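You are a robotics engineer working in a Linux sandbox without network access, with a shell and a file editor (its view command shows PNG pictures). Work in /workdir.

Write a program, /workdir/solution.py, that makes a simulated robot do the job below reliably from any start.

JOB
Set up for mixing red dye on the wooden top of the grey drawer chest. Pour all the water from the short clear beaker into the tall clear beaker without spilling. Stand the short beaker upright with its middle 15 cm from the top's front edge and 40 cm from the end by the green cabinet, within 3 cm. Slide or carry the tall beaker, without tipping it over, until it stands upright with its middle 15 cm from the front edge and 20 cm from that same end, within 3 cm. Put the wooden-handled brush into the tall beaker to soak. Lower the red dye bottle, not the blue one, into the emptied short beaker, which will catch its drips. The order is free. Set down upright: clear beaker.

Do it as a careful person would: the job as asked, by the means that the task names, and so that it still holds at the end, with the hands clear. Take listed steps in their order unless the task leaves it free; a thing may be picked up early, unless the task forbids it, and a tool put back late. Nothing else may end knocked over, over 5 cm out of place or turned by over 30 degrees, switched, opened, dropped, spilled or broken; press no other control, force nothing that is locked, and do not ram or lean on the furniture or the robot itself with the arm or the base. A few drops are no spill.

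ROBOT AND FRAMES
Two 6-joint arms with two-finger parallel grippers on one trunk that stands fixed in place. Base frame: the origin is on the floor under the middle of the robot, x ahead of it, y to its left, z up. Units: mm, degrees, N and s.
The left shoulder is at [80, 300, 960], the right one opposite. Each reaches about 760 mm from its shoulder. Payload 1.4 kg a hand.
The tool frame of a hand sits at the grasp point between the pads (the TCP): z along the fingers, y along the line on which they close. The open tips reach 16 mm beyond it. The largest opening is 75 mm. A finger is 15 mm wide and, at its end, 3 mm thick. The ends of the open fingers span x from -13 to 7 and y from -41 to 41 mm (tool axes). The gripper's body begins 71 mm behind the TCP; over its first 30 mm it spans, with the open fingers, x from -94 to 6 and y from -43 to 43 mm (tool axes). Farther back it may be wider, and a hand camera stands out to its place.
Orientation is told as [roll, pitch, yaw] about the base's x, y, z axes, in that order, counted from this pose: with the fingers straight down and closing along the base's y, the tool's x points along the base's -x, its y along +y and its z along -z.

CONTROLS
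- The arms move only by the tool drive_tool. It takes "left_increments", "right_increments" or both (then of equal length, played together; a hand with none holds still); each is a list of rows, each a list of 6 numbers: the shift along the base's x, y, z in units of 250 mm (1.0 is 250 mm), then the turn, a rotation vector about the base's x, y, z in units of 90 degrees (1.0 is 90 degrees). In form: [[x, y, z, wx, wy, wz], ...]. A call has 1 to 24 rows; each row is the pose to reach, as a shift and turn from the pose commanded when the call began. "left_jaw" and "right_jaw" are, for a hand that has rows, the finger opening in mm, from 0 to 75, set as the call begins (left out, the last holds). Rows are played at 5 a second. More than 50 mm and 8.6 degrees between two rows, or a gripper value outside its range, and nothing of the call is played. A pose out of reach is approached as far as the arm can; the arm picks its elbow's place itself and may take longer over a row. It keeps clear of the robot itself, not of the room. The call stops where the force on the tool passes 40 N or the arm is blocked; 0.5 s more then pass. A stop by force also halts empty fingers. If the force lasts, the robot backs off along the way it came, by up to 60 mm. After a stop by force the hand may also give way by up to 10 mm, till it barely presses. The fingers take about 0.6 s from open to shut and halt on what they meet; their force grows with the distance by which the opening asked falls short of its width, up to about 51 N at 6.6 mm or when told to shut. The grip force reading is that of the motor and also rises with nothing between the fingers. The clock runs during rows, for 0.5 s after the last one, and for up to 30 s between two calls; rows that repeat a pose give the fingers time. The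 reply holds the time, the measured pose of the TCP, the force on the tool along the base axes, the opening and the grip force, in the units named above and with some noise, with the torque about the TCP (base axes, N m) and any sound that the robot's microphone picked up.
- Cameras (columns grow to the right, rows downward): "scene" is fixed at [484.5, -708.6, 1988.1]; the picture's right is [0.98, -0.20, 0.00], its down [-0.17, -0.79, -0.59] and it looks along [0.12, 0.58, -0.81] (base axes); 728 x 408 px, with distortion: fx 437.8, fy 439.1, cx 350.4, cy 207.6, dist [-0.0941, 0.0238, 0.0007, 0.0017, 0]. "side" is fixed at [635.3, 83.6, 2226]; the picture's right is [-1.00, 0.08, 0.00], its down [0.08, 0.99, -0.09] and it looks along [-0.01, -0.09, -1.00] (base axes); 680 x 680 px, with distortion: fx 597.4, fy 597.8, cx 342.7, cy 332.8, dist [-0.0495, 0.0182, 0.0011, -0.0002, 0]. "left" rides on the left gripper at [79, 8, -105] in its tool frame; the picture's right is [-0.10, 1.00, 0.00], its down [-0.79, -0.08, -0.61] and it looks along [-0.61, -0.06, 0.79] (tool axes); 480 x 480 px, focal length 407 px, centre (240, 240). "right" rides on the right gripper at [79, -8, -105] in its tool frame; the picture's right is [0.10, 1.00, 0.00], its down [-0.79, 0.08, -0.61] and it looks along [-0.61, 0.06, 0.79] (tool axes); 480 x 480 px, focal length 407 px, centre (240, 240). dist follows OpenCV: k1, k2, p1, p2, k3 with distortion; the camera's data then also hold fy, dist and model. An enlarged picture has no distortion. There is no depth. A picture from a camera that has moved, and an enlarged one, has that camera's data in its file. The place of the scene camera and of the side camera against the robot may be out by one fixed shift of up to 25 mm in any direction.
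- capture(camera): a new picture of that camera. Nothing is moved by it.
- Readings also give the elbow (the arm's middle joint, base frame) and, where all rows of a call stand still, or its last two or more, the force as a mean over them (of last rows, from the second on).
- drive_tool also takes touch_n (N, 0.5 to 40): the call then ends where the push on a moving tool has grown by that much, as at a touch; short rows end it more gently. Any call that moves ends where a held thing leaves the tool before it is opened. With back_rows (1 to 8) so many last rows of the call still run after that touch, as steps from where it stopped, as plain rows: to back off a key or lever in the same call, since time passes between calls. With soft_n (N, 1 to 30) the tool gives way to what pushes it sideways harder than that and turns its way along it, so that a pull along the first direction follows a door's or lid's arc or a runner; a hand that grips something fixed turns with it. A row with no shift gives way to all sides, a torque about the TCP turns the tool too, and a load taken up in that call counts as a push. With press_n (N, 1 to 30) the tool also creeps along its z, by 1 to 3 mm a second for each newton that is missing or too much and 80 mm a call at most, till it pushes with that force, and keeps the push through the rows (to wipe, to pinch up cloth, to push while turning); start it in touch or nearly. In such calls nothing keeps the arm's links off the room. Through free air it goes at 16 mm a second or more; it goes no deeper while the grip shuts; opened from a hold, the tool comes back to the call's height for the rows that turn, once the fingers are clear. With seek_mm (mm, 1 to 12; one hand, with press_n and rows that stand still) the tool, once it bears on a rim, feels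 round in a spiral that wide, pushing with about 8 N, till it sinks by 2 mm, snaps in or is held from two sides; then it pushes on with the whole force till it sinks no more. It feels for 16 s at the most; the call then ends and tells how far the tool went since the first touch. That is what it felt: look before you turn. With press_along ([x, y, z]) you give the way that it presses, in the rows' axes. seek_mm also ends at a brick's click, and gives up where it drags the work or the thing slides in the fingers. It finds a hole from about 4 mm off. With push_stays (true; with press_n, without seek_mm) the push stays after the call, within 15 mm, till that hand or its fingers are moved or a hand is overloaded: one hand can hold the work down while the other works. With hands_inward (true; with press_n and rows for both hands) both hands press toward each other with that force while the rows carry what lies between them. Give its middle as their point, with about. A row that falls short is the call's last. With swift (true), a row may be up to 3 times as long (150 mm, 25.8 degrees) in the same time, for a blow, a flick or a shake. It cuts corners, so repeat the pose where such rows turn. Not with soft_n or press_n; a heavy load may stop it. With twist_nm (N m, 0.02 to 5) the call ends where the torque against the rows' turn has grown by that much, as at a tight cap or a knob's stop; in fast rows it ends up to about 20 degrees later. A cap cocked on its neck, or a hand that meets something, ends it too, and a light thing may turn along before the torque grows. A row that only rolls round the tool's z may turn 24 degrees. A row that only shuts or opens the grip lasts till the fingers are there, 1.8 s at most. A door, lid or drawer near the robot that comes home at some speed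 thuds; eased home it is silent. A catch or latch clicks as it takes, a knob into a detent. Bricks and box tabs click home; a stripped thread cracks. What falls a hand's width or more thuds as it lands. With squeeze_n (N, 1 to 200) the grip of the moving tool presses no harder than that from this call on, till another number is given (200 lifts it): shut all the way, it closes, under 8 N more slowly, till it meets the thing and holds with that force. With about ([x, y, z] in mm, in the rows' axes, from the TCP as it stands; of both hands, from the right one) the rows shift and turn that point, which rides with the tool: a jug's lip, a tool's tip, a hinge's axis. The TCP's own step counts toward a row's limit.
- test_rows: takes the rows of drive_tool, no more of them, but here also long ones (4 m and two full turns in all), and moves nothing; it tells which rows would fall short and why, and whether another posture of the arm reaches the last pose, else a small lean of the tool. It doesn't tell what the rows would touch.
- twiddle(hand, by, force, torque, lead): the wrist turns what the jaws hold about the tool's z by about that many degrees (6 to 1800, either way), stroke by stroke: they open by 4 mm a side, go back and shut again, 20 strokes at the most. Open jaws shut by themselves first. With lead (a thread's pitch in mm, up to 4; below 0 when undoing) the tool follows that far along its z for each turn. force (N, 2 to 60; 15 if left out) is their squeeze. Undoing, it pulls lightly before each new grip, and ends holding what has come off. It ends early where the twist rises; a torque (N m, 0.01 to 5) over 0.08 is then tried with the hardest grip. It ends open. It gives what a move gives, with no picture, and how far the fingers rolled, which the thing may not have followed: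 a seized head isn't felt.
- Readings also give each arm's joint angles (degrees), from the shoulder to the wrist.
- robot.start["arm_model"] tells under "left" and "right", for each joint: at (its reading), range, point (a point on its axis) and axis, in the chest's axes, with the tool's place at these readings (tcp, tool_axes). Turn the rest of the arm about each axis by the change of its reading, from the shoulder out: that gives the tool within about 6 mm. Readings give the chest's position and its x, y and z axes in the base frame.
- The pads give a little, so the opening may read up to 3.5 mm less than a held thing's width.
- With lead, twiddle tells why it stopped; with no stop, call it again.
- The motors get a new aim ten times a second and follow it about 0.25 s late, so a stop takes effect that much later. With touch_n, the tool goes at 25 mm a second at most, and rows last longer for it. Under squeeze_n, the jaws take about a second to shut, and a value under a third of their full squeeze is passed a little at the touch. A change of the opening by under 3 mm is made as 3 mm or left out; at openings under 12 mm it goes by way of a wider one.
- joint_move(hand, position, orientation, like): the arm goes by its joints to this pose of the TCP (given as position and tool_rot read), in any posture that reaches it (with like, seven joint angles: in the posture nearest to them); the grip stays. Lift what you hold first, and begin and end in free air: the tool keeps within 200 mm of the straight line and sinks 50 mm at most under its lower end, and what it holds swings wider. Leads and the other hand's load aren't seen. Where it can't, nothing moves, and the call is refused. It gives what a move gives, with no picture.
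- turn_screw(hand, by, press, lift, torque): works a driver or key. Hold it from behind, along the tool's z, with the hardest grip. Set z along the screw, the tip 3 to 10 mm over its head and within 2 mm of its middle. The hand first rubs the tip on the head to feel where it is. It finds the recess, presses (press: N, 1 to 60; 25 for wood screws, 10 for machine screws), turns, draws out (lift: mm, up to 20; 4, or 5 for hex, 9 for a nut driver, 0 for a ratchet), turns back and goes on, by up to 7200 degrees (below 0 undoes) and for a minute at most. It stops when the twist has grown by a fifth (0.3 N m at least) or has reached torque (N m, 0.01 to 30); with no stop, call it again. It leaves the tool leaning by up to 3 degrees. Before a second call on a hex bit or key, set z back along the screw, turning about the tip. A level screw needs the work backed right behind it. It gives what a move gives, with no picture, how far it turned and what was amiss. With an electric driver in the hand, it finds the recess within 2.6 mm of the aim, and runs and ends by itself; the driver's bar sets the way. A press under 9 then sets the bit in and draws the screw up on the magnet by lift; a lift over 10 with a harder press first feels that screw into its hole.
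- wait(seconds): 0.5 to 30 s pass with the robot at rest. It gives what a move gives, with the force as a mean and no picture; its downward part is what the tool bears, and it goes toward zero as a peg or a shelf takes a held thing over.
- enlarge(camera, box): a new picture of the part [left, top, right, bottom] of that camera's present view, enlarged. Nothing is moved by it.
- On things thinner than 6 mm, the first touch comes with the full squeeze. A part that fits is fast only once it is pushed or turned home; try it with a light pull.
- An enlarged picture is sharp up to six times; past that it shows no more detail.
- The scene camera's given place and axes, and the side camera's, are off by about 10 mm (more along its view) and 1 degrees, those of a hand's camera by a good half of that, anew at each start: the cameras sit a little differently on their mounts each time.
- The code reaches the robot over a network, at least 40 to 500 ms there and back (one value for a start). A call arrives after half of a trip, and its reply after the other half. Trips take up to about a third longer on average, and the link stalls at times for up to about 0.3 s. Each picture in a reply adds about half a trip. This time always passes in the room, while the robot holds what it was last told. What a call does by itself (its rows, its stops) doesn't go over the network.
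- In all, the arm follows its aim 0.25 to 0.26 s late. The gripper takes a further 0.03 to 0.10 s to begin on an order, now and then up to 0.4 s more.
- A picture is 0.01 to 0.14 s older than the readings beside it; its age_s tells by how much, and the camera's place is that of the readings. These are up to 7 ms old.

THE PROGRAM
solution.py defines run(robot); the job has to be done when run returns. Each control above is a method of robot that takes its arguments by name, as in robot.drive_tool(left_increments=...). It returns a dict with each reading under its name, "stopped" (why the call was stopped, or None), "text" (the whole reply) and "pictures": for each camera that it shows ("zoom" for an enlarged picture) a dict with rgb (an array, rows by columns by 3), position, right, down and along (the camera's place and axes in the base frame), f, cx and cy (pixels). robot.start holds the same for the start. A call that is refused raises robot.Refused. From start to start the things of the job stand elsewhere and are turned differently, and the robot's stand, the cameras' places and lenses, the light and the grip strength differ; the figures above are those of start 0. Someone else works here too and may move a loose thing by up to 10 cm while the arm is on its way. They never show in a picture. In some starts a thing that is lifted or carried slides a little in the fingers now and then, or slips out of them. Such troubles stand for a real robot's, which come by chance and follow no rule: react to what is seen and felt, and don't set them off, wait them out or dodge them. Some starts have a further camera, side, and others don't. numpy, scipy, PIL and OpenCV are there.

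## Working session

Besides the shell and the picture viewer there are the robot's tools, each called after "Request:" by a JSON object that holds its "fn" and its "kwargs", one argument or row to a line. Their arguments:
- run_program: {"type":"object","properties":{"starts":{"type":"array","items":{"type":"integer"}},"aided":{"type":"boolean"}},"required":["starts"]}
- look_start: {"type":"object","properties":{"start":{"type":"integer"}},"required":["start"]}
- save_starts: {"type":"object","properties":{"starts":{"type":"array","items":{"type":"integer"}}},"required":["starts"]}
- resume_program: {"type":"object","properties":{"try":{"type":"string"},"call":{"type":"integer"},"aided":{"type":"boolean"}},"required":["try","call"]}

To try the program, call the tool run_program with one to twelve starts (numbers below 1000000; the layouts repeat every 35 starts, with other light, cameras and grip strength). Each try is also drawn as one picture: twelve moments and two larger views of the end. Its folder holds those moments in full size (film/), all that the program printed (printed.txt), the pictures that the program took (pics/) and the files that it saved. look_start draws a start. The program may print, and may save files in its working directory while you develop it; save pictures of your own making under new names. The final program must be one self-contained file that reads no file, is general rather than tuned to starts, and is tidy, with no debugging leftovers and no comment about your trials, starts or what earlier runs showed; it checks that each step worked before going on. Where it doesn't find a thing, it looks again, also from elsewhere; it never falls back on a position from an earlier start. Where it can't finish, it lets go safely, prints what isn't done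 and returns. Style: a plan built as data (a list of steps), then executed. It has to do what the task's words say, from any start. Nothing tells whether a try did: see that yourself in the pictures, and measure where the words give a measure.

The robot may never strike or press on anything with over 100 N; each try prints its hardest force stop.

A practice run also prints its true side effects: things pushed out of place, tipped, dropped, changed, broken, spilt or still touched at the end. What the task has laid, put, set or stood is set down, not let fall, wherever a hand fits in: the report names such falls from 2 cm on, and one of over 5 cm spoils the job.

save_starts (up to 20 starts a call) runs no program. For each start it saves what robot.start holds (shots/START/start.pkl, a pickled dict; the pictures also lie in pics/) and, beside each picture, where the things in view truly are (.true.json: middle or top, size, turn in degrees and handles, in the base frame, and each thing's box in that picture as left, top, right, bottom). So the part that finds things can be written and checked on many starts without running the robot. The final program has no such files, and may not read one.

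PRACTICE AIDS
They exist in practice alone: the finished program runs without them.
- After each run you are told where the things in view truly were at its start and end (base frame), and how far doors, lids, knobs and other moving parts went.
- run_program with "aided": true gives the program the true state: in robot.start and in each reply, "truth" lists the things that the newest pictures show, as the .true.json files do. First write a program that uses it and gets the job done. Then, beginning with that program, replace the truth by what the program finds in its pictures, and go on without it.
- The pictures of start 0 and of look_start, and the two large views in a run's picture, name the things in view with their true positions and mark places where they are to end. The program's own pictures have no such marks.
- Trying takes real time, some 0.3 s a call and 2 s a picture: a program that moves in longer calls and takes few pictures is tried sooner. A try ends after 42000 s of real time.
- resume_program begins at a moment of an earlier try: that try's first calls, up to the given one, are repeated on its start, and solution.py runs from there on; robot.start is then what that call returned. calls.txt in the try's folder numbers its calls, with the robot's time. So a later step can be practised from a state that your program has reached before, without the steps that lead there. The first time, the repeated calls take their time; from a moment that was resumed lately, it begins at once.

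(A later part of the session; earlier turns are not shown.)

```bash
cd /workdir; cat src/10_geom.py src/20_plan.py
```

```text
"""Set up for mixing red dye on the drawer chest.

Both beakers are wider than the jaws, so they are pinched by the wall; the bottle is
taken by its cap and the brush by the end of its handle. The fixed cameras find the top
and the things on it, a hand's camera guides each grip. Units are mm and degrees; a pose
is a 4 x 4 matrix in the base frame.
"""
import re
from contextlib import suppress
from copy import copy
from dataclasses import dataclass, replace

import cv2
import numpy as np
from scipy.spatial.transform import Rotation

# ---------------------------------------------------------------------------- the job

# The top's frame starts at its front corner by the green cabinet: x runs along the
# front edge and y towards the wall.
TOP_HEIGHT = 920.0
TOP_SIZE = (1060.0, 640.0)
TOP_THICKNESS = 20.0
TALL, SHORT, RED, BLUE, BRUSH = ("tall beaker", "short beaker", "red bottle", "blue bottle",
                                 "brush")
BEAKERS = (TALL, SHORT)
GOALS = {TALL: (200.0, 150.0), SHORT: (400.0, 150.0)}
GOAL_TOLERANCE = 20.0
CONTAINERS = {RED: SHORT, BRUSH: TALL}
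FLOOR_THICKNESS = 4.0

# A thing's frame starts at the middle of its foot (the brush's: of its bristles' end),
# with z along its axis. Profiles list (z, radius).
BOTTLE_PROFILE = ((0, 25.5), (90, 25.5), (108, 11), (114, 11), (114.1, 13), (130, 13))
PROFILES = {
    TALL: ((0, 42.5), (150, 50)),
    SHORT: ((0, 34), (100, 40)),
    RED: BOTTLE_PROFILE,
    BLUE: BOTTLE_PROFILE,
    BRUSH: ((0, 14), (58, 14), (58.1, 8.5), (183, 8.5), (188, 4)),
}
HEIGHT = {name: profile[-1][0] for name, profile in PROFILES.items()}
LYING_AXIS_HEIGHT = {BRUSH: 8.0, RED: 25.5}

# --------------------------------------------------------------------------- geometry

UP = np.array([0.0, 0.0, 1.0])
FINGERS_DOWN = np.diag([-1.0, 1.0, -1.0, 1.0])


def shift(x, y, z):
    """Translation(s); the arguments broadcast."""
    offset = np.stack(np.broadcast_arrays(x, y, z), -1)
    pose = np.broadcast_to(np.eye(4), offset.shape[:-1] + (4, 4)).copy()
    pose[..., :3, 3] = offset
    return pose


def turn(axis, degrees):
    """Rotation(s) about the axis 'x', 'y' or 'z'."""
    i, j = {"x": (1, 2), "y": (2, 0), "z": (0, 1)}[axis]
    angle = np.radians(degrees)
    pose = np.broadcast_to(np.eye(4), np.shape(angle) + (4, 4)).copy()
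    pose[..., i, i] = pose[..., j, j] = np.cos(angle)
    pose[..., j, i] = np.sin(angle)
    pose[..., i, j] = -np.sin(angle)
    return pose


def moved(pose, offset, spin=(0.0, 0.0, 0.0)):
    """The pose shifted, and turned about its own origin, in base axes."""
    result = pose.copy()
    result[:3, :3] = Rotation.from_rotvec(spin, degrees=True).as_matrix() @ pose[:3, :3]
    result[:3, 3] += offset
    return result


def difference(start, end):
    """The shift and the rotation vector that lead from one pose to another."""
    spin = Rotation.from_matrix(end[:3, :3] @ start[:3, :3].T).as_rotvec(degrees=True)
    return end[:3, 3] - start[:3, 3], spin


def between(start, end, step, turn_step):
    """Evenly spaced poses after start, up to and including end."""
    offset, spin = difference(start, end)
    count = int(max(np.linalg.norm(offset) / step, np.linalg.norm(spin) / turn_step)) + 1
    share = np.arange(1, count + 1)[:, None] / count
    poses = shift(*(start[:3, 3] + share * offset).T)
    poses[:, :3, :3] = (Rotation.from_rotvec(share * spin, degrees=True).as_matrix()
                        @ start[:3, :3])
    return poses


def along(waypoints, step, turn_step):
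    return np.concatenate([between(a, b, step, turn_step)
                           for a, b in zip(waypoints, waypoints[1:])])


def transform(pose, points):
    """Points (n, 3) under a pose or a stack of poses."""
    return (np.asarray(points, float) @ np.swapaxes(pose[..., :3, :3], -1, -2)
            + pose[..., None, :3, 3])


def inverse(pose):
    return np.linalg.inv(pose)


def unit(vectors):
    return vectors / np.maximum(np.linalg.norm(vectors, axis=-1, keepdims=True), 1e-9)


def limited(vector, most):
    return vector * most / max(np.linalg.norm(vector), most)


def ramp(value, low, high):
    return np.clip((value - low) / (high - low), 0, 1)


def heading(vector):
    return np.degrees(np.arctan2(vector[1], vector[0]))


def lean(pose):
    """The angle between a thing's axis and the vertical."""
    return np.degrees(np.arccos(np.clip(pose[2, 2], -1, 1)))


def untwisted(pose, like):
    """A round thing's pose, spun about its own axis to agree best with another."""
    return pose @ turn("z", heading(pose[:3, :3].T @ like[:3, 0]))


def apart(a, b):
    """The level distance between the origins of two poses."""
    return np.linalg.norm(a[:2, 3] - b[:2, 3])


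def standing(x, y):
    return shift(x, y, TOP_HEIGHT)


def lying(name, x, y, direction):
    """A thing flat on the top, its axis pointing that way from its foot."""
    return (shift(x, y, TOP_HEIGHT + LYING_AXIS_HEIGHT[name]) @ turn("z", direction)
            @ turn("y", 90.0))


def mixes(*ranges):
    """All mixes of one value from each range, as one row for each range."""
    return np.reshape(np.meshgrid(*ranges), (len(ranges), -1)).astype(float)


def circle(radius, z, count):
    angle = np.arange(count) * 2 * np.pi / count
    return np.stack([radius * np.cos(angle), radius * np.sin(angle), np.full(count, z)], 1)


def radius_at(name, z):
    return np.interp(z, *np.transpose(PROFILES[name]))


# ------------------------------------------------------------------ reach and clearance

SHOULDERS = {"left": np.array([60.0, 300.0, 960.0]), "right": np.array([60.0, -300.0, 960.0])}
UPPER_ARM, FOREARM, FOREARM_SET, SHOULDER_OFFSET, WRIST_LINK = 264.0, 252.2, 13.75, 20.0, 74.0
TCP_FROM_WRIST = np.array([44.0, 0.0, 166.3])

# In the tool frame: the hand's camera, and a line of sight that passes the fingertips.
HAND_CAMERA = np.array([79.0, 0.0, -105.0])
HAND_SIGHT = np.array([-0.39, 0.0, 0.92])

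REST = {side: shift(285.0, shoulder[1], 1020.0) @ turn("y", -50.0) @ FINGERS_DOWN
        for side, shoulder in SHOULDERS.items()}


def posture(side, tools):
    """For tool poses (n, 4, 4): the degrees left to the nearest joint limit, and the
    places of the elbow and of the forearm's end."""
    wrist = tools[:, :3, 3] - tools[:, :3, :3] @ TCP_FROM_WRIST - SHOULDERS[side]
    outward = unit(wrist * [1, 1, 0])
    normal = np.cross(UP, outward)
    tool_x, tool_z = tools[:, :3, 0], tools[:, :3, 2]
    pitch = np.arctan2((tool_z * outward).sum(1), tool_z[:, 2]) % (2 * np.pi)
    link = outward * np.sin(pitch)[:, None] + UP * np.cos(pitch)[:, None]
    forearm_end = wrist - WRIST_LINK * link
    out, up = (forearm_end * outward).sum(1) - SHOULDER_OFFSET, forearm_end[:, 2]
    span = np.hypot(out, up)
    bend = np.arccos(np.clip((span ** 2 - UPPER_ARM ** 2 - FOREARM ** 2)
                             / (2 * UPPER_ARM * FOREARM), -1, 1))
    lift = np.arctan2(out, up) - np.arctan2(FOREARM * np.sin(bend),
                                            UPPER_ARM + FOREARM * np.cos(bend))
    swing = np.arcsin(np.clip((tool_z * normal).sum(1), -1, 1))
    roll = np.arccos(np.clip((np.cross(normal, link) * tool_x).sum(1), -1, 1))
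    camera = transform(tools, [HAND_CAMERA])[:, 0] - SHOULDERS[side]
    slack = np.min([
        np.linalg.norm(np.maximum(camera, (-np.inf, -np.inf, 0)), axis=1) - 105,
        100 - np.abs(np.degrees(np.arctan2(wrist[:, 1], wrist[:, 0]))),
        np.degrees(lift) + 70,
        170 - FOREARM_SET - np.degrees(bend),
        (UPPER_ARM + FOREARM - span) / 2,
        88 - np.abs(np.degrees(pitch - lift - bend) - FOREARM_SET),
        75 - np.abs(np.degrees(swing)),
        118 - np.degrees(roll),
    ], axis=0)
    elbow = (outward * (SHOULDER_OFFSET + UPPER_ARM * np.sin(lift))[:, None]
             + UP * UPPER_ARM * np.cos(lift)[:, None])
    return slack, elbow + SHOULDERS[side], forearm_end + SHOULDERS[side]


def finger_spheres(jaw):
    """Rows of (x, y, z, radius) in the tool frame."""
    one = ((-1, 2, 10, 6), (-2, 3, -6, 8), (-5, 8, -28, 12), (-9, 12, -54, 16),
           (-32, 8, -44, 15), (-58, 8, -62, 14))
    return np.array([(x, sign * (jaw / 2 + y), z, r) for x, y, z, r in one for sign in (-1, 1)])


HAND_SPHERES = np.array(
    [(x, y, -90, 21) for x in (-14, -44, -74) for y in (-27, 0, 27)]
    + [(-44, 0, -125, 36), (-44, 0, -166, 40), (10, 0, -125, 10), (35, 0, -120, 10),
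       (58, 0, -115, 12), (84, 0, -112, 22)], float)


def thing_spheres(name):
    levels = np.linspace(0, HEIGHT[name], int(HEIGHT[name] / 30) + 2)
    rings = np.concatenate([circle(radius_at(name, z), z, 12) for z in levels])
    return np.column_stack([rings, np.zeros(len(rings))])


def distance_to(name, pose, points):
    """The distance of points from a thing, taken as solid; negative inside."""
    local = (points - pose[:3, 3]) @ pose[:3, :3]
    z = local[..., 2]
    side = np.hypot(local[..., 0], local[..., 1]) - radius_at(name, z)
    end = np.maximum(z - HEIGHT[name], -z)
    return (np.hypot(np.maximum(side, 0), np.maximum(end, 0))
            + np.minimum(np.maximum(side, end), 0))


def arm_spheres(side, tool, jaw):
    """Spheres that fill a whole arm, as rows of (x, y, z, radius) in the base frame."""
    _, (elbow,), (forearm_end,) = posture(side, tool[None])
    links = np.concatenate([np.linspace(SHOULDERS[side], elbow, 7),
                            np.linspace(elbow, forearm_end, 7)])
    hand = np.concatenate([HAND_SPHERES, finger_spheres(jaw)])
    hand[:, :3] = transform(tool, hand[:, :3])
    return np.concatenate([hand, np.column_stack([links, np.full(len(links), 42.0)])])


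@dataclass
class Scene:
    """What is known: the top's pose, the poses of the things on it, whether the water is
    poured, by how much more than usual all these places may be off, and the ways that
    came to nothing."""
    top: np.ndarray
    things: dict
    poured: bool = False
    doubt: float = 0.0
    failures: tuple = ()

    def goal(self, name):
        """Where a thing is to end."""
        if name in CONTAINERS:
            return shift(*self.things[CONTAINERS[name]][:3, 3] + FLOOR_THICKNESS * UP)
        return self.top @ shift(*GOALS[name], 0.0)

    def container_of(self, name):
        container = CONTAINERS.get(name)
        if {name, container} <= set(self.things) and lean(self.things[name]) < 45:
            if apart(self.things[name], self.things[container]) < radius_at(container, 0):
                return container
        return None

    def contents(self, name):
        return [other for other in self.things if name and self.container_of(other) == name]

    def with_thing(self, name, pose):
        """The scene with a thing elsewhere, along with what stands in it."""
        carried = {other: moved(self.things[other], (pose - self.things[name])[:3, 3])
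                   for other in self.contents(name)}
        return replace(self, things={**self.things, **carried, name: pose})

    def without(self, name):
        gone = [name, *self.contents(name)]
        return replace(self, things={n: pose for n, pose in self.things.items() if n not in gone})

    def shifted(self, change):
        return replace(self, top=change @ self.top,
                       things={name: change @ pose for name, pose in self.things.items()})

    def gap(self, side, points, radii, floor=True):
        """The least gap from spheres (n, k) to the things, the wall, the cabinet, the
        other hand at rest and, if asked, the top."""
        local = (points - self.top[:3, 3]) @ self.top[:3, :3]
        other = REST["right" if side == "left" else "left"][:3, 3] - (90, 0, 0)
        gaps = [TOP_SIZE[1] - local[..., 1],
                np.maximum(local[..., 0] + 270, 130 - local[..., 1]),
                np.linalg.norm((points - other)[..., :2], axis=-1) - 120]
        gaps += [distance_to(name, pose, points) for name, pose in self.things.items()]
        if self.contents(TALL):  # the handle may lean out over any part of the rim
            gaps.append(distance_to(TALL, moved(self.things[TALL], 30 * UP), points))
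        if floor:
            gaps.append(local[..., 2] + self.doubt)
        return (np.min(gaps, axis=0) - radii).min(axis=1)


# --------------------------------------------------------------------------- planning

IMPOSSIBLE, EASY_COST, STEP_COST = 1e4, 21.0, 12.0
JAW = {TALL: 40.0, SHORT: 38.0, RED: 56.0, BRUSH: 44.0}
BRUSH_GRIP = 167.0
CARRY_HEIGHT = 35.0
SPINS = np.arange(0.0, 360.0, 10.0)
LEANS = np.array([0.0, -4.0, 4.0, -8.0, 8.0])
LOOK_AT = {TALL: 125.0, SHORT: 75.0, RED: 100.0, BRUSH: 60.0}

# The short beaker's tilt, and how far its lip then lies inside and above the tall rim.
POUR_CURVE = np.array([(0, -24, 45), (15, -4, 55), (30, 16, 64), (45, 28, 57), (60, 32, 45),
                       (75, 34, 36), (90, 36, 32), (104, 38, 36)], float)


def strain(side, scene, tools, jaw, target=None, load=None, on_top=False):
    """A cost for each tool pose, rising as the joint limits or obstacles come near.

    The fingers may touch the target. load is (name, its pose in the tool frame). With
    on_top the fingers and the load may touch the top as well.
    """
    shape = tools.shape[:-2]
    tools = tools.reshape(-1, 4, 4)
    slack, elbow, forearm_end = posture(side, tools)
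    cost = np.full(len(tools), IMPOSSIBLE)
    reached = slack > 0.5
    if not reached.any():
        return cost.reshape(shape)
    tools, elbow, forearm_end = tools[reached], elbow[reached], forearm_end[reached]
    share = np.linspace(0, 1, 5)[None, :, None]
    forearm = elbow[:, None] * share + forearm_end[:, None] * (1 - share)
    free = finger_spheres(jaw)
    if load:
        carried = thing_spheres(load[0])
        carried[:, :3] = transform(load[1], carried[:, :3])
        free = np.concatenate([free, carried])
    gap = np.min([
        scene.gap(side, forearm, 42.0),
        scene.gap(side, transform(tools, HAND_SPHERES[:, :3]), HAND_SPHERES[:, 3]),
        scene.without(target).gap(side, transform(tools, free[:, :3]), free[:, 3], not on_top),
    ], axis=0)
    cost[reached] = np.where(gap < 3, IMPOSSIBLE,
                             (np.maximum(28 + scene.doubt - gap, 0) / 5) ** 2
                             + (np.maximum(8 - slack[reached], 0) / 1.5) ** 2)
    return cost.reshape(shape)


def grips(name, container):
    """The ways to hold a thing that goes into this container, or into none: tool poses in
    its frame, and a cost for each."""
    if name in BEAKERS:
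        pitch, hand = mixes([*range(25, 70, 3), *range(70, 79, 2)], (-1, 1))
        # A long, level finger would wedge the curved wall out of the pinch. At the edge of
        # reach the wall is pinched short of its side, which swings the beaker nearer.
        length = np.interp(pitch, (30, 45, 60), (46, 39, 33))
        depth = length / 2 * np.cos(np.radians(pitch))
        early = np.interp(pitch, (70, 78), (0, 20))
        wall = np.sqrt((radius_at(name, HEIGHT[name] - depth) - 3) ** 2 - early ** 2)
        tools = (shift(-9 - early, hand * wall, HEIGHT[name] - depth) @ turn("x", -3.0 * hand)
                 @ turn("y", -pitch) @ FINGERS_DOWN @ shift(-7.0, 0.0, length / 2 - 16))
        return tools, (np.maximum(pitch - 38, 0) / 8) ** 2
    if name == BRUSH:
        pitch, height, flip = mixes(np.arange(55, 116, 5), [BRUSH_GRIP], [0])
        if not container:
            pitch, height, flip = mixes((60, 75, 90, 105, 120), (80, 115, 150), (0, 180))
        tools = (shift(0.0, 0.0, height) @ turn("y", -pitch) @ FINGERS_DOWN
                 @ shift(0.0, 0.0, -7.0) @ turn("z", flip))
        return tools, ((pitch - 82) / 15) ** 2
    pitch = np.arange(30.0, 86, 5)
    tools = (shift(0.0, 0.0, HEIGHT[name] - 8.5) @ turn("y", -pitch) @ FINGERS_DOWN
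             @ shift(1.0, 0.0, -4.0))
    return tools, ((pitch - 50) / 20) ** 2


def hovering(name, things, grip):
    """The tool poses from which a grip is closed in on, and to which it is left."""
    if name in BEAKERS:
        return things @ shift(-8.0, 0.0, 12 - 44 * grip[..., 2, 2]) @ grip
    if name == BRUSH:
        return shift(0.0, 0.0, 12.0) @ things @ grip @ shift(0.0, 0.0, -30.0)
    return things @ shift(-30.0, 0.0, 6.0) @ grip


def lookout(side, scene, name, grip):
    """A tool pose like the grip, from which the hand's camera has the thing in full view."""
    pitch = lean(grip @ FINGERS_DOWN)
    spin, nod, distance = mixes(range(-40, 41, 20), range(-10, 31, 10), range(175, 266, 30))
    aim = transform(scene.things[name], [(0, 0, LOOK_AT[name])])[0]
    tools = turn("z", spin) @ moved(grip, -grip[:3, 3]) @ turn("y", nod)
    tools = shift(*aim) @ tools @ shift(*-(HAND_CAMERA + distance[:, None] * HAND_SIGHT).T)
    cost = (strain(side, scene, tools, JAW[name]) + (spin / 18) ** 2 + ((distance - 235) / 30) ** 2
            + (nod / 14) ** 2 + (np.maximum(pitch - nod - 52, 0) / 8) ** 2)
    return tools[np.argmin(cost)]


def pouring(tall, facing, hand, tilts):
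    """The short beaker's poses at these tilts. It is held on the side `hand` (+1: its
    y side), and its x axis keeps the direction `facing`."""
    inside, above = (np.interp(tilts, POUR_CURVE[:, 0], POUR_CURVE[:, k]) for k in (1, 2))
    lip = shift(0.0, hand * (radius_at(TALL, HEIGHT[TALL]) - inside), HEIGHT[TALL] + above)
    from_lip = shift(0.0, hand * radius_at(SHORT, HEIGHT[SHORT]), -HEIGHT[SHORT])
    return shift(*tall[:3, 3]) @ turn("z", facing) @ lip @ turn("x", hand * tilts) @ from_lip


def awkwardness(side, things):
    """A small cost for reaching round a thing instead of straight at it."""
    outward = unit((things[..., :3, 3] - SHOULDERS[side]) * [1, 1, 0])
    return 6 * (1 - (outward * things[..., :3, 0]).sum(-1))


def attitudes(name, pose):
    """A thing's pose spun about its own axis, which changes nothing but where a grip
    comes from, and a cost for each spin."""
    if lean(pose) > 45:
        roll = np.arange(-20.0, 21, 5)
        return pose @ turn("z", roll), (roll / 7) ** 2
    return pose @ turn("z", SPINS), np.zeros(len(SPINS))


def lift_height(container):
    return HEIGHT[container] + 14 - FLOOR_THICKNESS if container else CARRY_HEIGHT


def grip_costs(side, scene, name, tools, place, container):
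    """The costs (spins, grips) of taking a thing from a place or of putting it there, and
    the thing's pose for each spin."""
    poses, spin_cost = attitudes(name, place)
    things = poses[:, None]
    path = np.stack([things @ tools, hovering(name, things, tools),
                     shift(0.0, 0.0, lift_height(container)) @ things @ tools])
    cost = strain(side, scene.with_thing(name, place), path, JAW[name], container or name,
                  on_top=True).max(0)
    return cost + spin_cost[:, None] + (lean(place) < 45) * awkwardness(side, things), poses


def pour_costs(side, scene, tools):
    """The costs (facings, grips) of emptying the held short beaker into the tall one."""
    cost = np.empty((len(SPINS), len(tools)))
    others = scene.without(SHORT)
    for k, grip in enumerate(tools):
        things = pouring(scene.things[TALL], SPINS[:, None], np.sign(grip[1, 3]), POUR_CURVE[:, 0])
        cost[:, k] = (strain(side, others, things @ grip, 10.0, TALL, (SHORT, inverse(grip))).max(1)
                      + awkwardness(side, things[:, 0]))
    return cost


@dataclass
class Step:
    """Take a thing, empty it on the way if so told, and put it at its goal or, with aside,
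    at that pose in the top's frame."""
    name: str
    pour: bool = False
    aside: np.ndarray = None

    @property
    def container(self):
        return CONTAINERS.get(self.name) if self.aside is None else None

    def place(self, scene):
        return scene.goal(self.name) if self.aside is None else scene.top @ self.aside

    def outcome(self, scene):
        return replace(scene.with_thing(self.name, self.place(scene)),
                       poured=scene.poured or self.pour)

    def __str__(self):
        if self.aside is not None:
            return f"set the {self.name} aside"
        if self.container:
            return f"put the {self.name} into the {self.container}"
        return self.pour * "pour the water and " + f"stand the {self.name} at its place"


@dataclass
class Way:
    """How a step is done: the arm, the grip, and the thing's pose spun to suit it."""
    cost: float
    side: str = None
    grip: np.ndarray = None
    source: np.ndarray = None


def open_steps(scene):
    """The steps of the job that are still to do."""
    placed = {name: name in scene.things
              and apart(scene.things[name], scene.goal(name)) < GOAL_TOLERANCE for name in GOALS}
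    done = {TALL: placed[TALL], SHORT: placed[SHORT] and scene.poured,
            RED: placed[SHORT] and scene.container_of(RED), BRUSH: scene.container_of(BRUSH)}
    return [Step(name, pour=name == SHORT and not scene.poured) for name in done if not done[name]]


def is_ready(scene, step):
    """Whether all that must come before a step is done, and its place is free."""
    if step.name not in scene.things or step.pour and TALL not in scene.things:
        return False
    if step.container:
        return scene.poured and step.container not in [other.name for other in open_steps(scene)]
    if step.name == SHORT and scene.contents(SHORT):
        return False
    body = transform(step.place(scene), thing_spheres(step.name)[:, :3])
    return all(distance_to(name, pose, body).min() > 10
               for name, pose in scene.without(step.name).things.items())


def likeness(poses, other):
    """1 for equal poses, falling off as they differ by 30 mm or 12 degrees."""
    change = poses - other
    return np.exp(-(change[..., :3, 3] ** 2).sum(-1) / 30 ** 2
                  - (change[..., :3, :3] ** 2).sum((-1, -2)) / (2 * np.radians(12) ** 2))


def choose_way(scene, step, sides=tuple(SHOULDERS)):
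    """The way with the least strain. It leaves room for the load to turn in the fingers,
    and keeps away from grips that came to nothing."""
    name, best = step.name, Way(IMPOSSIBLE)
    tools, grip_cost = grips(name, step.container)
    if step.pour or name == TALL and scene.poured:
        grip_cost = 2 * grip_cost + 5 * (name == TALL)
    neighbours = likeness(tools, tools[:, None]) ** 2
    for side in sides:
        put = grip_costs(side, scene, name, tools, step.place(scene), step.container)[0].min(0)
        if put.min() >= best.cost:
            continue
        pick, sources = grip_costs(side, scene, name, tools, scene.things[name],
                                   scene.container_of(name))
        pick += sum(6 * likeness(sources[:, None] @ tools, way.source @ way.grip)
                    + 4 * likeness(tools, way.grip) for way in scene.failures if way.side == side)
        cost = STEP_COST + grip_cost + pick.min(0)
        if step.pour:
            hopeful = (neighbours * (cost + put < best.cost)).max(1) > 0.3
            put[hopeful] += pour_costs(side, scene, tools[hopeful]).min(0)
        cost += put + (neighbours * np.minimum(put, 6)).max(1)
        k = np.argmin(cost)
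        if cost[k] < best.cost:
            best = Way(cost[k], side, tools[k], sources[np.argmin(pick[:, k])])
    return best


def best_order(scene):
    """The cheapest order of the open steps, with its cost. Steps that can't be done are
    left out, at a high cost."""
    todo = open_steps(scene)
    orders = [(IMPOSSIBLE * len(todo), [])]
    for step in todo:
        cost = choose_way(scene, step).cost if is_ready(scene, step) else IMPOSSIBLE
        if cost < IMPOSSIBLE:
            later_cost, later = best_order(step.outcome(scene))
            orders.append((cost + later_cost, [step, *later]))
    return min(orders, key=lambda order: order[0])


def free_spots(scene, name):
    """Poses in the top's frame where a thing is in nobody's way."""
    rests = [np.eye(4)]
    if name == BRUSH:
        rests = [moved(lying(name, 0.0, 0.0, direction), -TOP_HEIGHT * UP)
                 @ shift(0.0, 0.0, -HEIGHT[name] / 2) for direction in (25.0, 155.0)]
    taken = [*scene.without(name).things.items(), *((other, scene.goal(other)) for other in GOALS)]
    spots = [shift(x, y, 0.0) @ rest for x in np.arange(85.0, 950, 65)
             for y in np.arange(90.0, 420, 65) for rest in rests]
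    body = thing_spheres(name)[:, :3]
    return [spot for spot in spots if transform(spot, body)[:, :2].min() > 30
            and min(apart(scene.top @ spot, shift(*point)) for point in SHOULDERS.values()) < 600
            and all(distance_to(other, pose, transform(scene.top @ spot, body)).min() > 45
                    for other, pose in taken)]


def aside_steps(scene, name):
    """The most promising steps that set a thing aside, for the other arm or for later."""
    later = scene
    if name in CONTAINERS:
        later = scene.with_thing(TALL, scene.goal(TALL)).with_thing(SHORT, scene.goal(SHORT))
    rated = []
    for spot in free_spots(scene, name):
        step = Step(name, aside=spot)
        cost = choose_way(scene, step).cost
        if cost < IMPOSSIBLE:
            rated.append((cost + choose_way(step.outcome(later), Step(name)).cost, cost, step))
    chosen = []
    for _, cost, step in sorted(rated, key=lambda entry: entry[0]):
        if all(apart(step.aside, other.aside) > 100 for _, other in chosen):
            chosen.append((cost, step))
    return chosen[:3]


def make_plan(scene):
    """The list of steps that does the rest of the job with the least strain."""
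    opening, scene = [], replace(scene, doubt=0.0)
    cost, steps = best_order(scene)
    while cost > EASY_COST * len(steps) and len(opening) < 3:
        trials = [(aside_cost, aside, *best_order(aside.outcome(scene)))
                  for name in JAW if name in scene.things
                  for aside_cost, aside in aside_steps(scene, name)]
        better = [trial for trial in trials if trial[0] + trial[2] < cost]
        if not better:
            break
        _, aside, cost, steps = min(better, key=lambda trial: trial[0] + trial[2])
        opening.append(aside)
        scene = aside.outcome(scene)
    return opening + steps
```

```bash
cd /workdir; cat src/25_route.py src/30_view.py
```

```text
def route(side, scene, start, end, jaw, load=None):
    """Waypoints from start to end that keep clear of everything, or None.

    Straight and raised ways are tried along with random detours. A load is kept low, and a
    beaker turns about the vertical only.
    """
    def cost_of(waypoints):
        poses = along(waypoints, 14.0, 7.0)
        cost = strain(side, scene, poses, jaw, load=load)
        cost[:3 * cramped[0]] = cost[::-1][:3 * cramped[1]] = 0
        heights = (poses @ load[1])[:, 2, 3] - TOP_HEIGHT if load else np.zeros(len(poses))
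        return cost.max() + (0.3 * cost + 0.25 + 0.5 * ramp(heights, 50, 100)).sum()

    def part_way(share):
        offset, spin = difference(start, end)
        return moved(start, share * offset, share * spin)

    def detour(share):
        jump = random.normal((-25, 0, 35), (80, 80, 60))
        pose = moved(part_way(share), jump, UP * random.normal(0, 15))
        nod = random.normal(0, 8, 3) - pose[:3, 1] * random.normal(10, 15)
        return moved(pose, np.zeros(3), nod * free_axes)

    random = np.random.default_rng(0)
    free_axes = UP if load and load[0] in BEAKERS else np.ones(3)
    cramped = strain(side, scene, np.stack([start, end]), jaw, load=load) >= IMPOSSIBLE
    long_way_round = moved(part_way(0.5), np.zeros(3), 180 * UP)
    ways = [[start, end]] + [
        [start, *(moved(pose, UP * max(height - pose[2, 3], 0)) for pose in through), end]
        for through in ([start, end], [start, long_way_round, end])
        for height in range(990, 1280, 30)]
    best = min(ways, key=cost_of)
    least = cost_of(best)
    for attempt in range(1500):
        if attempt > 250 and least < IMPOSSIBLE:
            break
        if attempt % 2 and len(best) > 2:
            way = list(best)
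            k = random.integers(1, len(way) - 1)
            way[k] = moved(way[k], random.normal(0, 20, 3), random.normal(0, 5, 3) * free_axes)
        else:
            shares = np.sort(random.uniform(0, 1, random.integers(1, 4)))
            way = [start, *map(detour, shares), end]
        cost = cost_of(way)
        if cost < least:
            best, least = way, cost
    return best if least < IMPOSSIBLE else None


# ------------------------------------------------------------------------------ seeing

FINGER_OUTLINE = ((-28, 37.6, -13), (-6, 37.4, 14.5), (4, 37.7, 15.8), (6.3, 39.9, 16),
                  (7, 44.3, -13.2), (7.8, 52.7, -35.2))
PLAIN, COOL, WARM, WOODEN, REDDISH, BLUISH, YELLOW, DARK = range(8)

# The tint in which a thing's outline stands out from its ground: (up to z, tint).
TINTS = {
    TALL: ((150, COOL),),
    SHORT: ((100, COOL),),
    RED: ((110, REDDISH), (130, DARK)),
    BLUE: ((110, BLUISH), (130, DARK)),
    BRUSH: ((33, YELLOW), (58, COOL), (188, PLAIN)),
}

# The coloured part by which a lying thing is spotted: its tint, and its way to the middle.
MARKS = {BRUSH: (YELLOW, 77.0), RED: (REDDISH, -25.0)}


def blurred(image, sigma):
    return cv2.GaussianBlur(image, (0, 0), sigma)


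def camera_pose(picture):
    pose = np.eye(4)
    pose[:3] = np.column_stack([picture[key] for key in ("right", "down", "along", "position")])
    return pose


def lens(picture):
    """The camera matrix and the distortion, as OpenCV takes them."""
    matrix = np.array([[picture["f"], 0, picture["cx"]],
                       [0, picture.get("fy", picture["f"]), picture["cy"]], [0, 0, 1]])
    return matrix, np.array(picture.get("dist", np.zeros(5)), float)


class View:
    """A picture without distortion, with its camera's pose, its edges and its tints."""

    def __init__(self, picture):
        self.f, self.centre = picture["f"], np.array([picture["cx"], picture["cy"]])
        self.pose = camera_pose(picture)
        rgb = np.asarray(picture["rgb"], np.float32)
        if "dist" in picture:
            rgb = cv2.undistort(rgb, *lens(picture), None, lens({**picture, "fy": self.f})[0])
        red, green, blue = cv2.split(np.log(blurred(rgb, 1.0) + 14))
        light, warmth = (red + green + blue) / 3, red - blue
        redness = ramp(red - green, 0.55, 0.95) - ramp(-warmth, -0.05, 0.3)
        self.tints = np.dstack([0 * light, -7 * warmth, 7 * warmth, 3 * ramp(warmth, 0.3, 0.7),
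                                3 * redness, -3 * redness, 3 * ramp(green - blue, 0.6, 0.95),
                                -3 * light])
        self.edges = self.thin_edges([light, warmth, green - (red + blue) / 2])
        self.cover = np.full(light.shape, np.inf, np.float32)
        self.levels = {}

    @staticmethod
    def thin_edges(channels):
        """Edges one pixel wide, each as its strength times the cosine and the sine of
        twice its normal's angle."""
        slope = sum((cv2.Sobel(c, -1, 1, 0) + 1j * cv2.Sobel(c, -1, 0, 1)) ** 2 for c in channels)
        energy, angle = np.abs(slope), np.angle(slope) / 2
        rows, columns = np.indices(energy.shape, dtype=np.float32)
        beside = [cv2.remap(energy, columns + s * np.cos(angle), rows + s * np.sin(angle),
                            cv2.INTER_LINEAR) for s in (-1, 1)]
        grain = np.clip(6 * np.median(energy), 0.02, 0.1)
        edges = (energy >= np.maximum(*beside)) * slope / (energy + grain)
        return np.dstack([edges.real, edges.imag]).astype(np.float32)

    def level(self, blur):
        """The edges and the tints, blurred by about that many pixels."""
        blur = 2 ** (np.round(2 * np.log2(np.clip(blur, 1, 24))) / 2)
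        if blur not in self.levels:
            edges = 4 * blur * (blurred(self.edges, blur) - blurred(self.edges, 3 * blur))
            self.levels[blur] = edges, blurred(self.tints, 0.6 * blur), blur
        return self.levels[blur]

    def pixels(self, points):
        """The pixels and the depths of points in the base frame."""
        local = (points - self.pose[:3, 3]) @ self.pose[:3, :3]
        depth = np.maximum(local[..., 2], 1.0)
        return self.f * local[..., :2] / depth[..., None] + self.centre, depth

    @staticmethod
    def sample(image, pixels, *channel):
        column, row = (np.clip(pixels[..., k] + 0.5, 0, image.shape[1 - k] - 1).astype(np.intp)
                       for k in (0, 1))
        return image[(row, column, *channel)]

    def hide(self, spheres):
        """Note spheres, as rows of (x, y, z, radius), that hide what lies behind them."""
        pixels, depths = self.pixels(spheres[:, :3])
        for k in np.argsort(-depths):
            if depths[k] > 2 * spheres[k, 3]:
                cv2.circle(self.cover, pixels[k].round().astype(int).tolist(),
                           int(self.f * spheres[k, 3] / depths[k]), float(depths[k]), -1)

    def without(self, things):
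        """This view with these things blanked out, so that nothing else is taken for them."""
        view = copy(self)
        view.cover = self.cover.copy()
        for name, pose in things.items():
            pixels, depths = self.pixels(transform(pose, thing_spheres(name)[:, :3]))
            if depths.min() > 30:
                hull = cv2.convexHull(pixels.round().astype(np.int32))
                cv2.fillConvexPoly(view.cover, hull, 0)
                cv2.polylines(view.cover, [hull], True, 0, int(7 * self.f / depths.mean()) + 1)
        return view

    def evidence(self, shape, poses, blur):
        """For each pose of a shape: how well the picture matches the part of its outline
        that is in sight, and which share of the outline that is. blur is in mm."""
        eye = np.einsum("nij,ni->nj", poses[:, :3, :3], self.pose[:3, 3] - poses[:, :3, 3])
        middle, reach, inner, shown, tint = shape.outline(eye)
        pixels, depth = self.pixels(transform(poses, middle))
        tangent = self.pixels(transform(poses, middle + reach))[0] - pixels
        weight = shown * np.linalg.norm(tangent, axis=-1) * depth
        normal = unit(tangent[..., ::-1] * [1, -1])
        inward = self.pixels(transform(poses, inner))[0] - pixels
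        normal *= np.sign((inward * normal).sum(-1, keepdims=True))
        edges, tints, blur = self.level(blur * self.f / np.median(depth[:, 0]))
        edge = cv2.remap(edges, pixels.astype(np.float32), None, cv2.INTER_LINEAR)
        edge = (edge[..., 0] * (normal[..., 0] ** 2 - normal[..., 1] ** 2)
                + edge[..., 1] * 2 * normal[..., 0] * normal[..., 1])
        step = normal * (1.5 + blur)
        outside, *insides = (self.sample(tints, pixels + way, tint)
                             for way in (-step, step, step + shape.solid * inward))
        contrast = np.tanh(np.array(insides) - outside).mean(0)
        size = np.array(self.cover.shape[::-1])
        seen = weight * ((np.abs(pixels - size / 2) < size / 2 - 3).all(-1)
                         & (depth < self.sample(self.cover, pixels)))
        count = 1 + (tint != PLAIN)
        in_sight = (seen * count).sum(1) + 1e-9
        match = (seen * (np.tanh(1.3 * edge) + contrast)).sum(1) / in_sight
        return match, in_sight / ((weight * count).sum(1) + 1e-9)


class Lathe:
    """The outline of a thing that is round about its z axis, or that much flatter along x."""
    solid = 0.5

    def __init__(self, profile, tints, clear=False, flatness=1.0):
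        low, high = profile[0][0], profile[-1][0]
        corners = np.array([(low, 0), *profile, (high, 0)], float)
        self.middle, self.clear, self.scale = UP * (low + high) / 2, clear, (flatness, 1, 1)
        faces = np.diff(corners, axis=0)
        normals = unit(faces[:, ::-1] * [-1, 1])
        self.sides = np.array([(*(corner + face * (k + 0.5) / count), *(face / count), *normal)
                               for corner, face, normal in zip(corners, faces, normals)
                               for count in [int(np.ceil(face[0] / 12 - 0.1))]
                               for k in range(count)]).T
        self.rings = np.array([(*corner, 2 * np.pi * k / count, 2 * np.pi / count, *below, *above)
                               for corner, below, above in zip(corners[1:], normals, normals[1:])
                               for count in [int(corner[1] / 2) + 4] for k in range(count)]).T
        heights = np.concatenate([self.sides[0], self.sides[0], self.rings[0]])
        limits, tints = np.transpose(tints)
        self.tint = tints[np.searchsorted(limits, heights)]
        self.inner = np.outer(np.clip(heights, low + 6, high - 6), UP)

    @staticmethod
    def around(z, radius, angle):
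        return np.stack(np.broadcast_arrays(radius * np.cos(angle), radius * np.sin(angle), z), -1)

    def outline(self, eye):
        """As seen from each eye point: the middles of short lines, their lengths as vectors,
        points on their inner sides, how well they show, and the tint inside them."""
        x, y, height = (eye / self.scale).T[..., None]
        distance, bearing = np.hypot(x, y) + 1e-6, np.arctan2(y, x)
        z, radius, rise, widening, up, out = self.sides
        cosine = (radius - (height - z) * up / out) / distance
        grazing = np.arccos(np.clip(cosine, -1, 1))
        parts = [(self.around(z, radius, angle), self.around(rise, widening, angle),
                  np.abs(cosine) < 1, True) for angle in (bearing - grazing, bearing + grazing)]
        z, radius, angle, arc, *normals = self.rings
        below, above = (up * (height - z) + out * (distance * np.cos(angle) - radius) > 0
                        for up, out in (normals[:2], normals[2:]))
        parts.append((self.around(z, radius, bearing + angle),
                      self.around(0, radius * arc, bearing + angle + np.pi / 2),
                      (below != above) | self.clear, below != above))
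        middle, reach, shown = (np.concatenate([part[k] for part in parts], 1) for k in range(3))
        outer = np.concatenate([np.broadcast_to(part[3], part[2].shape) for part in parts], 1)
        return (middle * self.scale, reach * self.scale, self.inner,
                shown * np.where(self.tint == PLAIN, 0.4, 1.0), np.where(outer, self.tint, PLAIN))


class Brush:
    """The outline of a flat head on a round handle."""
    solid = Lathe.solid
    middle = UP * HEIGHT[BRUSH] / 2
    parts = (Lathe(PROFILES[BRUSH][:2], TINTS[BRUSH], flatness=0.5),
             Lathe(PROFILES[BRUSH][2:], TINTS[BRUSH]))

    def outline(self, eye):
        pairs = zip(*(part.outline(eye) for part in self.parts))
        return [np.concatenate(pair, axis) for pair, axis in zip(pairs, (1, 1, 0, 1, 1))]


def dashes(corners, spacing):
    """The middles of short lines along these corners, and their lengths as vectors."""
    corners = np.asarray(corners, float)
    return np.swapaxes([(start + (end - start) * (k + 0.5) / count, (end - start) / count)
                        for start, end in zip(corners, corners[1:])
                        for count in [int(np.linalg.norm(end - start) / spacing) + 1]
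                        for k in range(count)], 0, 1)


class Slab:
    """The outline of the wooden top."""
    solid = 0.02

    def __init__(self):
        self.corners = np.array([(0, 0, 0), (1, 0, 0), (1, 1, 0), (0, 1, 0), (0, 0, 0)]) * (*TOP_SIZE, 0)
        self.middle = self.corners[2] / 2
        self.lines, self.reach = dashes(self.corners, 40.0)

    def outline(self, eye):
        side_shows = ((eye[:, None] - self.lines) * np.cross(self.reach, UP)).sum(-1) > 0
        lines = self.lines - TOP_THICKNESS * side_shows[..., None] * UP
        return lines, self.reach, self.middle[None], 1.0, np.full(len(self.lines), WOODEN)


class Fingers:
    """The outline of the wide open fingers in the tool frame, as the hand's camera sees it."""
    solid = 0.3
    middle = HAND_CAMERA

    def __init__(self):
        lines, reach = dashes(FINGER_OUTLINE, 3.0)
        inner = (lines + np.mean(FINGER_OUTLINE, 0)) / 2
        self.parts = [np.concatenate([part, part * [1, -1, 1]]) for part in (lines, reach, inner)]

    def outline(self, eye):
        return *self.parts, 1.0, np.full(len(self.parts[0]), DARK)


SHAPES = {name: Brush() if name == BRUSH else Lathe(PROFILES[name], TINTS[name], name in BEAKERS)
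          for name in PROFILES}
HANDLE = Lathe(((95, 8.5), (188, 8.5)), ((188, WARM),))
SLAB, FINGERS = Slab(), Fingers()


@dataclass
class Sighting:
    pose: np.ndarray
    match: float
    in_sight: float


def fit(views, shape, guess, spread, blur, seeds=None, pivot=None):
    """The pose near the guess in which a shape explains the views best.

    spread holds how far the guess may be off: three shifts and three turns in the frame
    pivot, or else in base axes about the shape's middle. The search begins at the seeds
    (such changes), if given, and under that much blur, which is then taken away by stages.
    """
    spread = np.asarray(spread, float)
    pivot = shift(*transform(guess, [shape.middle])[0]) if pivot is None else pivot
    lever = np.linalg.norm(shape.middle) * np.pi / 180
    worth = 60 / np.clip(sum(view.evidence(shape, guess[None], blur)[1] for view in views), 0.1, 1)
    random = np.random.default_rng(0)

    def poses_of(changes):
        poses = shift(*changes[:, :3].T)
        poses[:, :3, :3] = Rotation.from_rotvec(changes[:, 3:], degrees=True).as_matrix()
        return pivot @ poses @ (inverse(pivot) @ guess)

    def merit(changes):
        poses = poses_of(changes)
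        looks = (view.evidence(shape, poses, blur) for view in views)
        return (worth * sum((match - 0.2) * share for match, share in looks)
                - 0.5 * ((changes / np.maximum(spread, 1e-6)) ** 2).sum(1))

    changes = random.normal(0, 1, (2500, 6)) * spread if seeds is None else seeds
    while True:
        merits = np.concatenate([merit(changes[k:k + 2500]) for k in range(0, len(changes), 2500)])
        best = changes[np.argsort(-merits)[:30]]
        if blur < 0.5:
            break
        blur *= 0.78
        parent, a, b = best[random.integers(0, len(best), (3, 300))]
        jitter = np.minimum(0.7 * blur / np.repeat((1, lever), 3), 0.5 * spread)
        changes = np.concatenate([best, parent + 0.6 * (a - b) * random.random((300, 1))
                                  + jitter * random.normal(0, 1, (300, 6))])
    pose = poses_of(best[:1])
    match, share = np.concatenate([view.evidence(shape, pose, 1.5) for view in views], 1)
    return Sighting(pose[0], match @ share / (share.sum() + 1e-9), share.sum())


def grid(*ranges):
    """Changes for fit: all mixes of these shifts along x and y and turns about z."""
    x, y, spin = mixes(*ranges)
    return np.column_stack([x, y, 0 * x, 0 * x, 0 * x, spin])


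def find_top(view):
    """The top's pose as a fixed camera sees it, wherever it stands before the robot."""
    ahead = standing(600.0, 0.0) @ turn("z", -90.0) @ shift(*-SLAB.middle)
    seeds = grid(np.arange(-350, 351, 50), np.arange(-750, 751, 50), np.arange(-63, 64, 7))
    rough = fit([view], SLAB, ahead, (500, 800, 45, 1.3, 1.3, 60), 40.0, seeds)
    return fit([view], SLAB, rough.pose, (25, 25, 25, 1.3, 1.3, 1.5), 14.0)


def levelling(view, top):
    """The change to a camera's pose that brings the top it sees level and to its height."""
    eye = shift(*view.pose[:3, 3])
    spin = np.degrees(np.cross(top[:3, 2], UP))
    change = moved(eye, np.zeros(3), spin) @ inverse(eye)
    return shift(0.0, 0.0, TOP_HEIGHT - (change @ top)[2, 3]) @ change


def search(views, scene, name, upright):
    """Look for a thing all over the top, but rather near where it was last seen."""
    spots = transform(scene.top, grid(np.arange(-40, TOP_SIZE[0], 12),
                                      np.arange(-40, TOP_SIZE[1], 12), [0])[:, :3])
    x, y, _ = scene.things.get(name, scene.top)[:3, 3]
    guess, spins = standing(x, y), np.zeros(len(spots))
    if not upright:
        tint, to_middle = MARKS[name]
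        marked = sum(view.sample(view.level(2)[1], view.pixels(spots + 12 * UP)[0], tint)
                     for view in views)
        guess, spins = lying(name, x, y, 0.0), np.tile(np.arange(-180.0, 180, 6), 60)
        spots = (np.repeat(spots[np.argsort(-marked)[:60]], 60, axis=0)
                 + to_middle * turn("z", spins)[:, :3, 0])
    middle = transform(guess, [SHAPES[name].middle])[0]
    seeds = np.column_stack([(spots - middle)[:, :2], np.zeros((len(spots), 3)), spins])
    far = 250.0 if name in scene.things else 5000.0
    return fit(views, SHAPES[name], guess, (far, far, 0, 0, 0, 0 if upright else 1000), 6.0, seeds)


def find_handle(views, tall):
    """The brush's handle in the tall beaker's mouth, leaning any way."""
    tilt, way = mixes(range(0, 33, 2), np.radians(range(0, 360, 6)))
    direction = np.column_stack([np.cos(way), np.sin(way), 0 * way])
    slid = np.interp(tilt, (14, 30), (0, -36))[:, None]
    seeds = np.hstack([slid * direction, tilt[:, None] * np.cross(UP, direction)])
    upright = shift(*tall[:3, 3] + FLOOR_THICKNESS * UP)
    return fit(views, HANDLE, upright, (25, 25, 2, 25, 25, 0), 3.0, seeds, upright)


class Eyes:
    """The cameras, with what has been learnt about how they really sit."""

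    def __init__(self, robot, arms):
        self.robot, self.arms = robot, arms
        self.pictures = robot.start["pictures"]
        self.corrections = {}
        self.mounts = {side: inverse(arm.pose) @ camera_pose(self.pictures[side])
                       for side, arm in arms.items()}

    def hand_view(self, arm):
        view = View(self.robot.capture(camera=arm.side)["pictures"][arm.side])
        view.pose = arm.pose @ self.mounts[arm.side]
        fingers = finger_spheres(arm.width)
        view.hide(np.column_stack([transform(arm.pose, fingers[:, :3]), fingers[:, 3]]))
        return view

    def finger_view(self, arm):
        """A hand camera's view in the tool frame, with the fingers not masked."""
        view = View(self.robot.capture(camera=arm.side)["pictures"][arm.side])
        view.pose = self.mounts[arm.side]
        return view

    def tie_to_fingers(self, arm, views):
        """Correct a hand camera's mount by where it sees the open fingers."""
        fingers = fit(views, FINGERS, np.eye(4), (5, 4, 7, 0.4, 0.4, 0.4), 3.0)
        if fingers.match > 0.4:
            self.mounts[arm.side] = inverse(fingers.pose) @ self.mounts[arm.side]

    def hide_arms(self, view):
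        view.hide(np.concatenate([arm_spheres(side, arm.pose, arm.width)
                                  for side, arm in self.arms.items()]))
        return view

    def tie_to_top(self):
        """Correct the fixed cameras by where they see the top. Gives its pose, or None."""
        sightings = []
        for camera in sorted({"scene", "side"} & set(self.pictures)):
            view = self.hide_arms(View(self.robot.capture(camera=camera)["pictures"][camera]))
            top = find_top(view)
            if top.match > 0.62 and top.in_sight > 0.45:
                sightings.append((top.match, camera, top.pose, levelling(view, top.pose) @ top.pose))
        if not sightings:
            return None
        *_, surest = max(sightings)
        agreeing = [sighting for sighting in sightings if apart(sighting[3], surest) < 80]
        mean = np.mean([level for *_, level in agreeing], axis=0)
        top = standing(*mean[:2, 3]) @ turn("z", heading(mean[:, 0]))
        self.corrections = {camera: top @ inverse(pose) for _, camera, pose, _ in agreeing}
        return top

    def fixed_views(self, points):
        """Pictures of these points from the fixed cameras, enlarged as far as they fit."""
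        views = []
        for camera, correction in self.corrections.items():
            picture = self.pictures[camera]
            local = transform(inverse(correction @ camera_pose(picture)), points)
            pixels = cv2.projectPoints(local, np.zeros(3), np.zeros(3), *lens(picture))[0][:, 0]
            low, high = np.clip([pixels.min(0), pixels.max(0)], 0, picture["rgb"].shape[1::-1])
            if (high - low).min() > 30:
                reply = self.robot.enlarge(camera=camera, box=[int(x) for x in (*low, *high)])
                view = View(reply["pictures"]["zoom"])
                view.pose = correction @ view.pose
                views.append(self.hide_arms(view))
        return views

    def shift_all(self, change):
        self.corrections = {camera: change @ correction
                            for camera, correction in self.corrections.items()}
```

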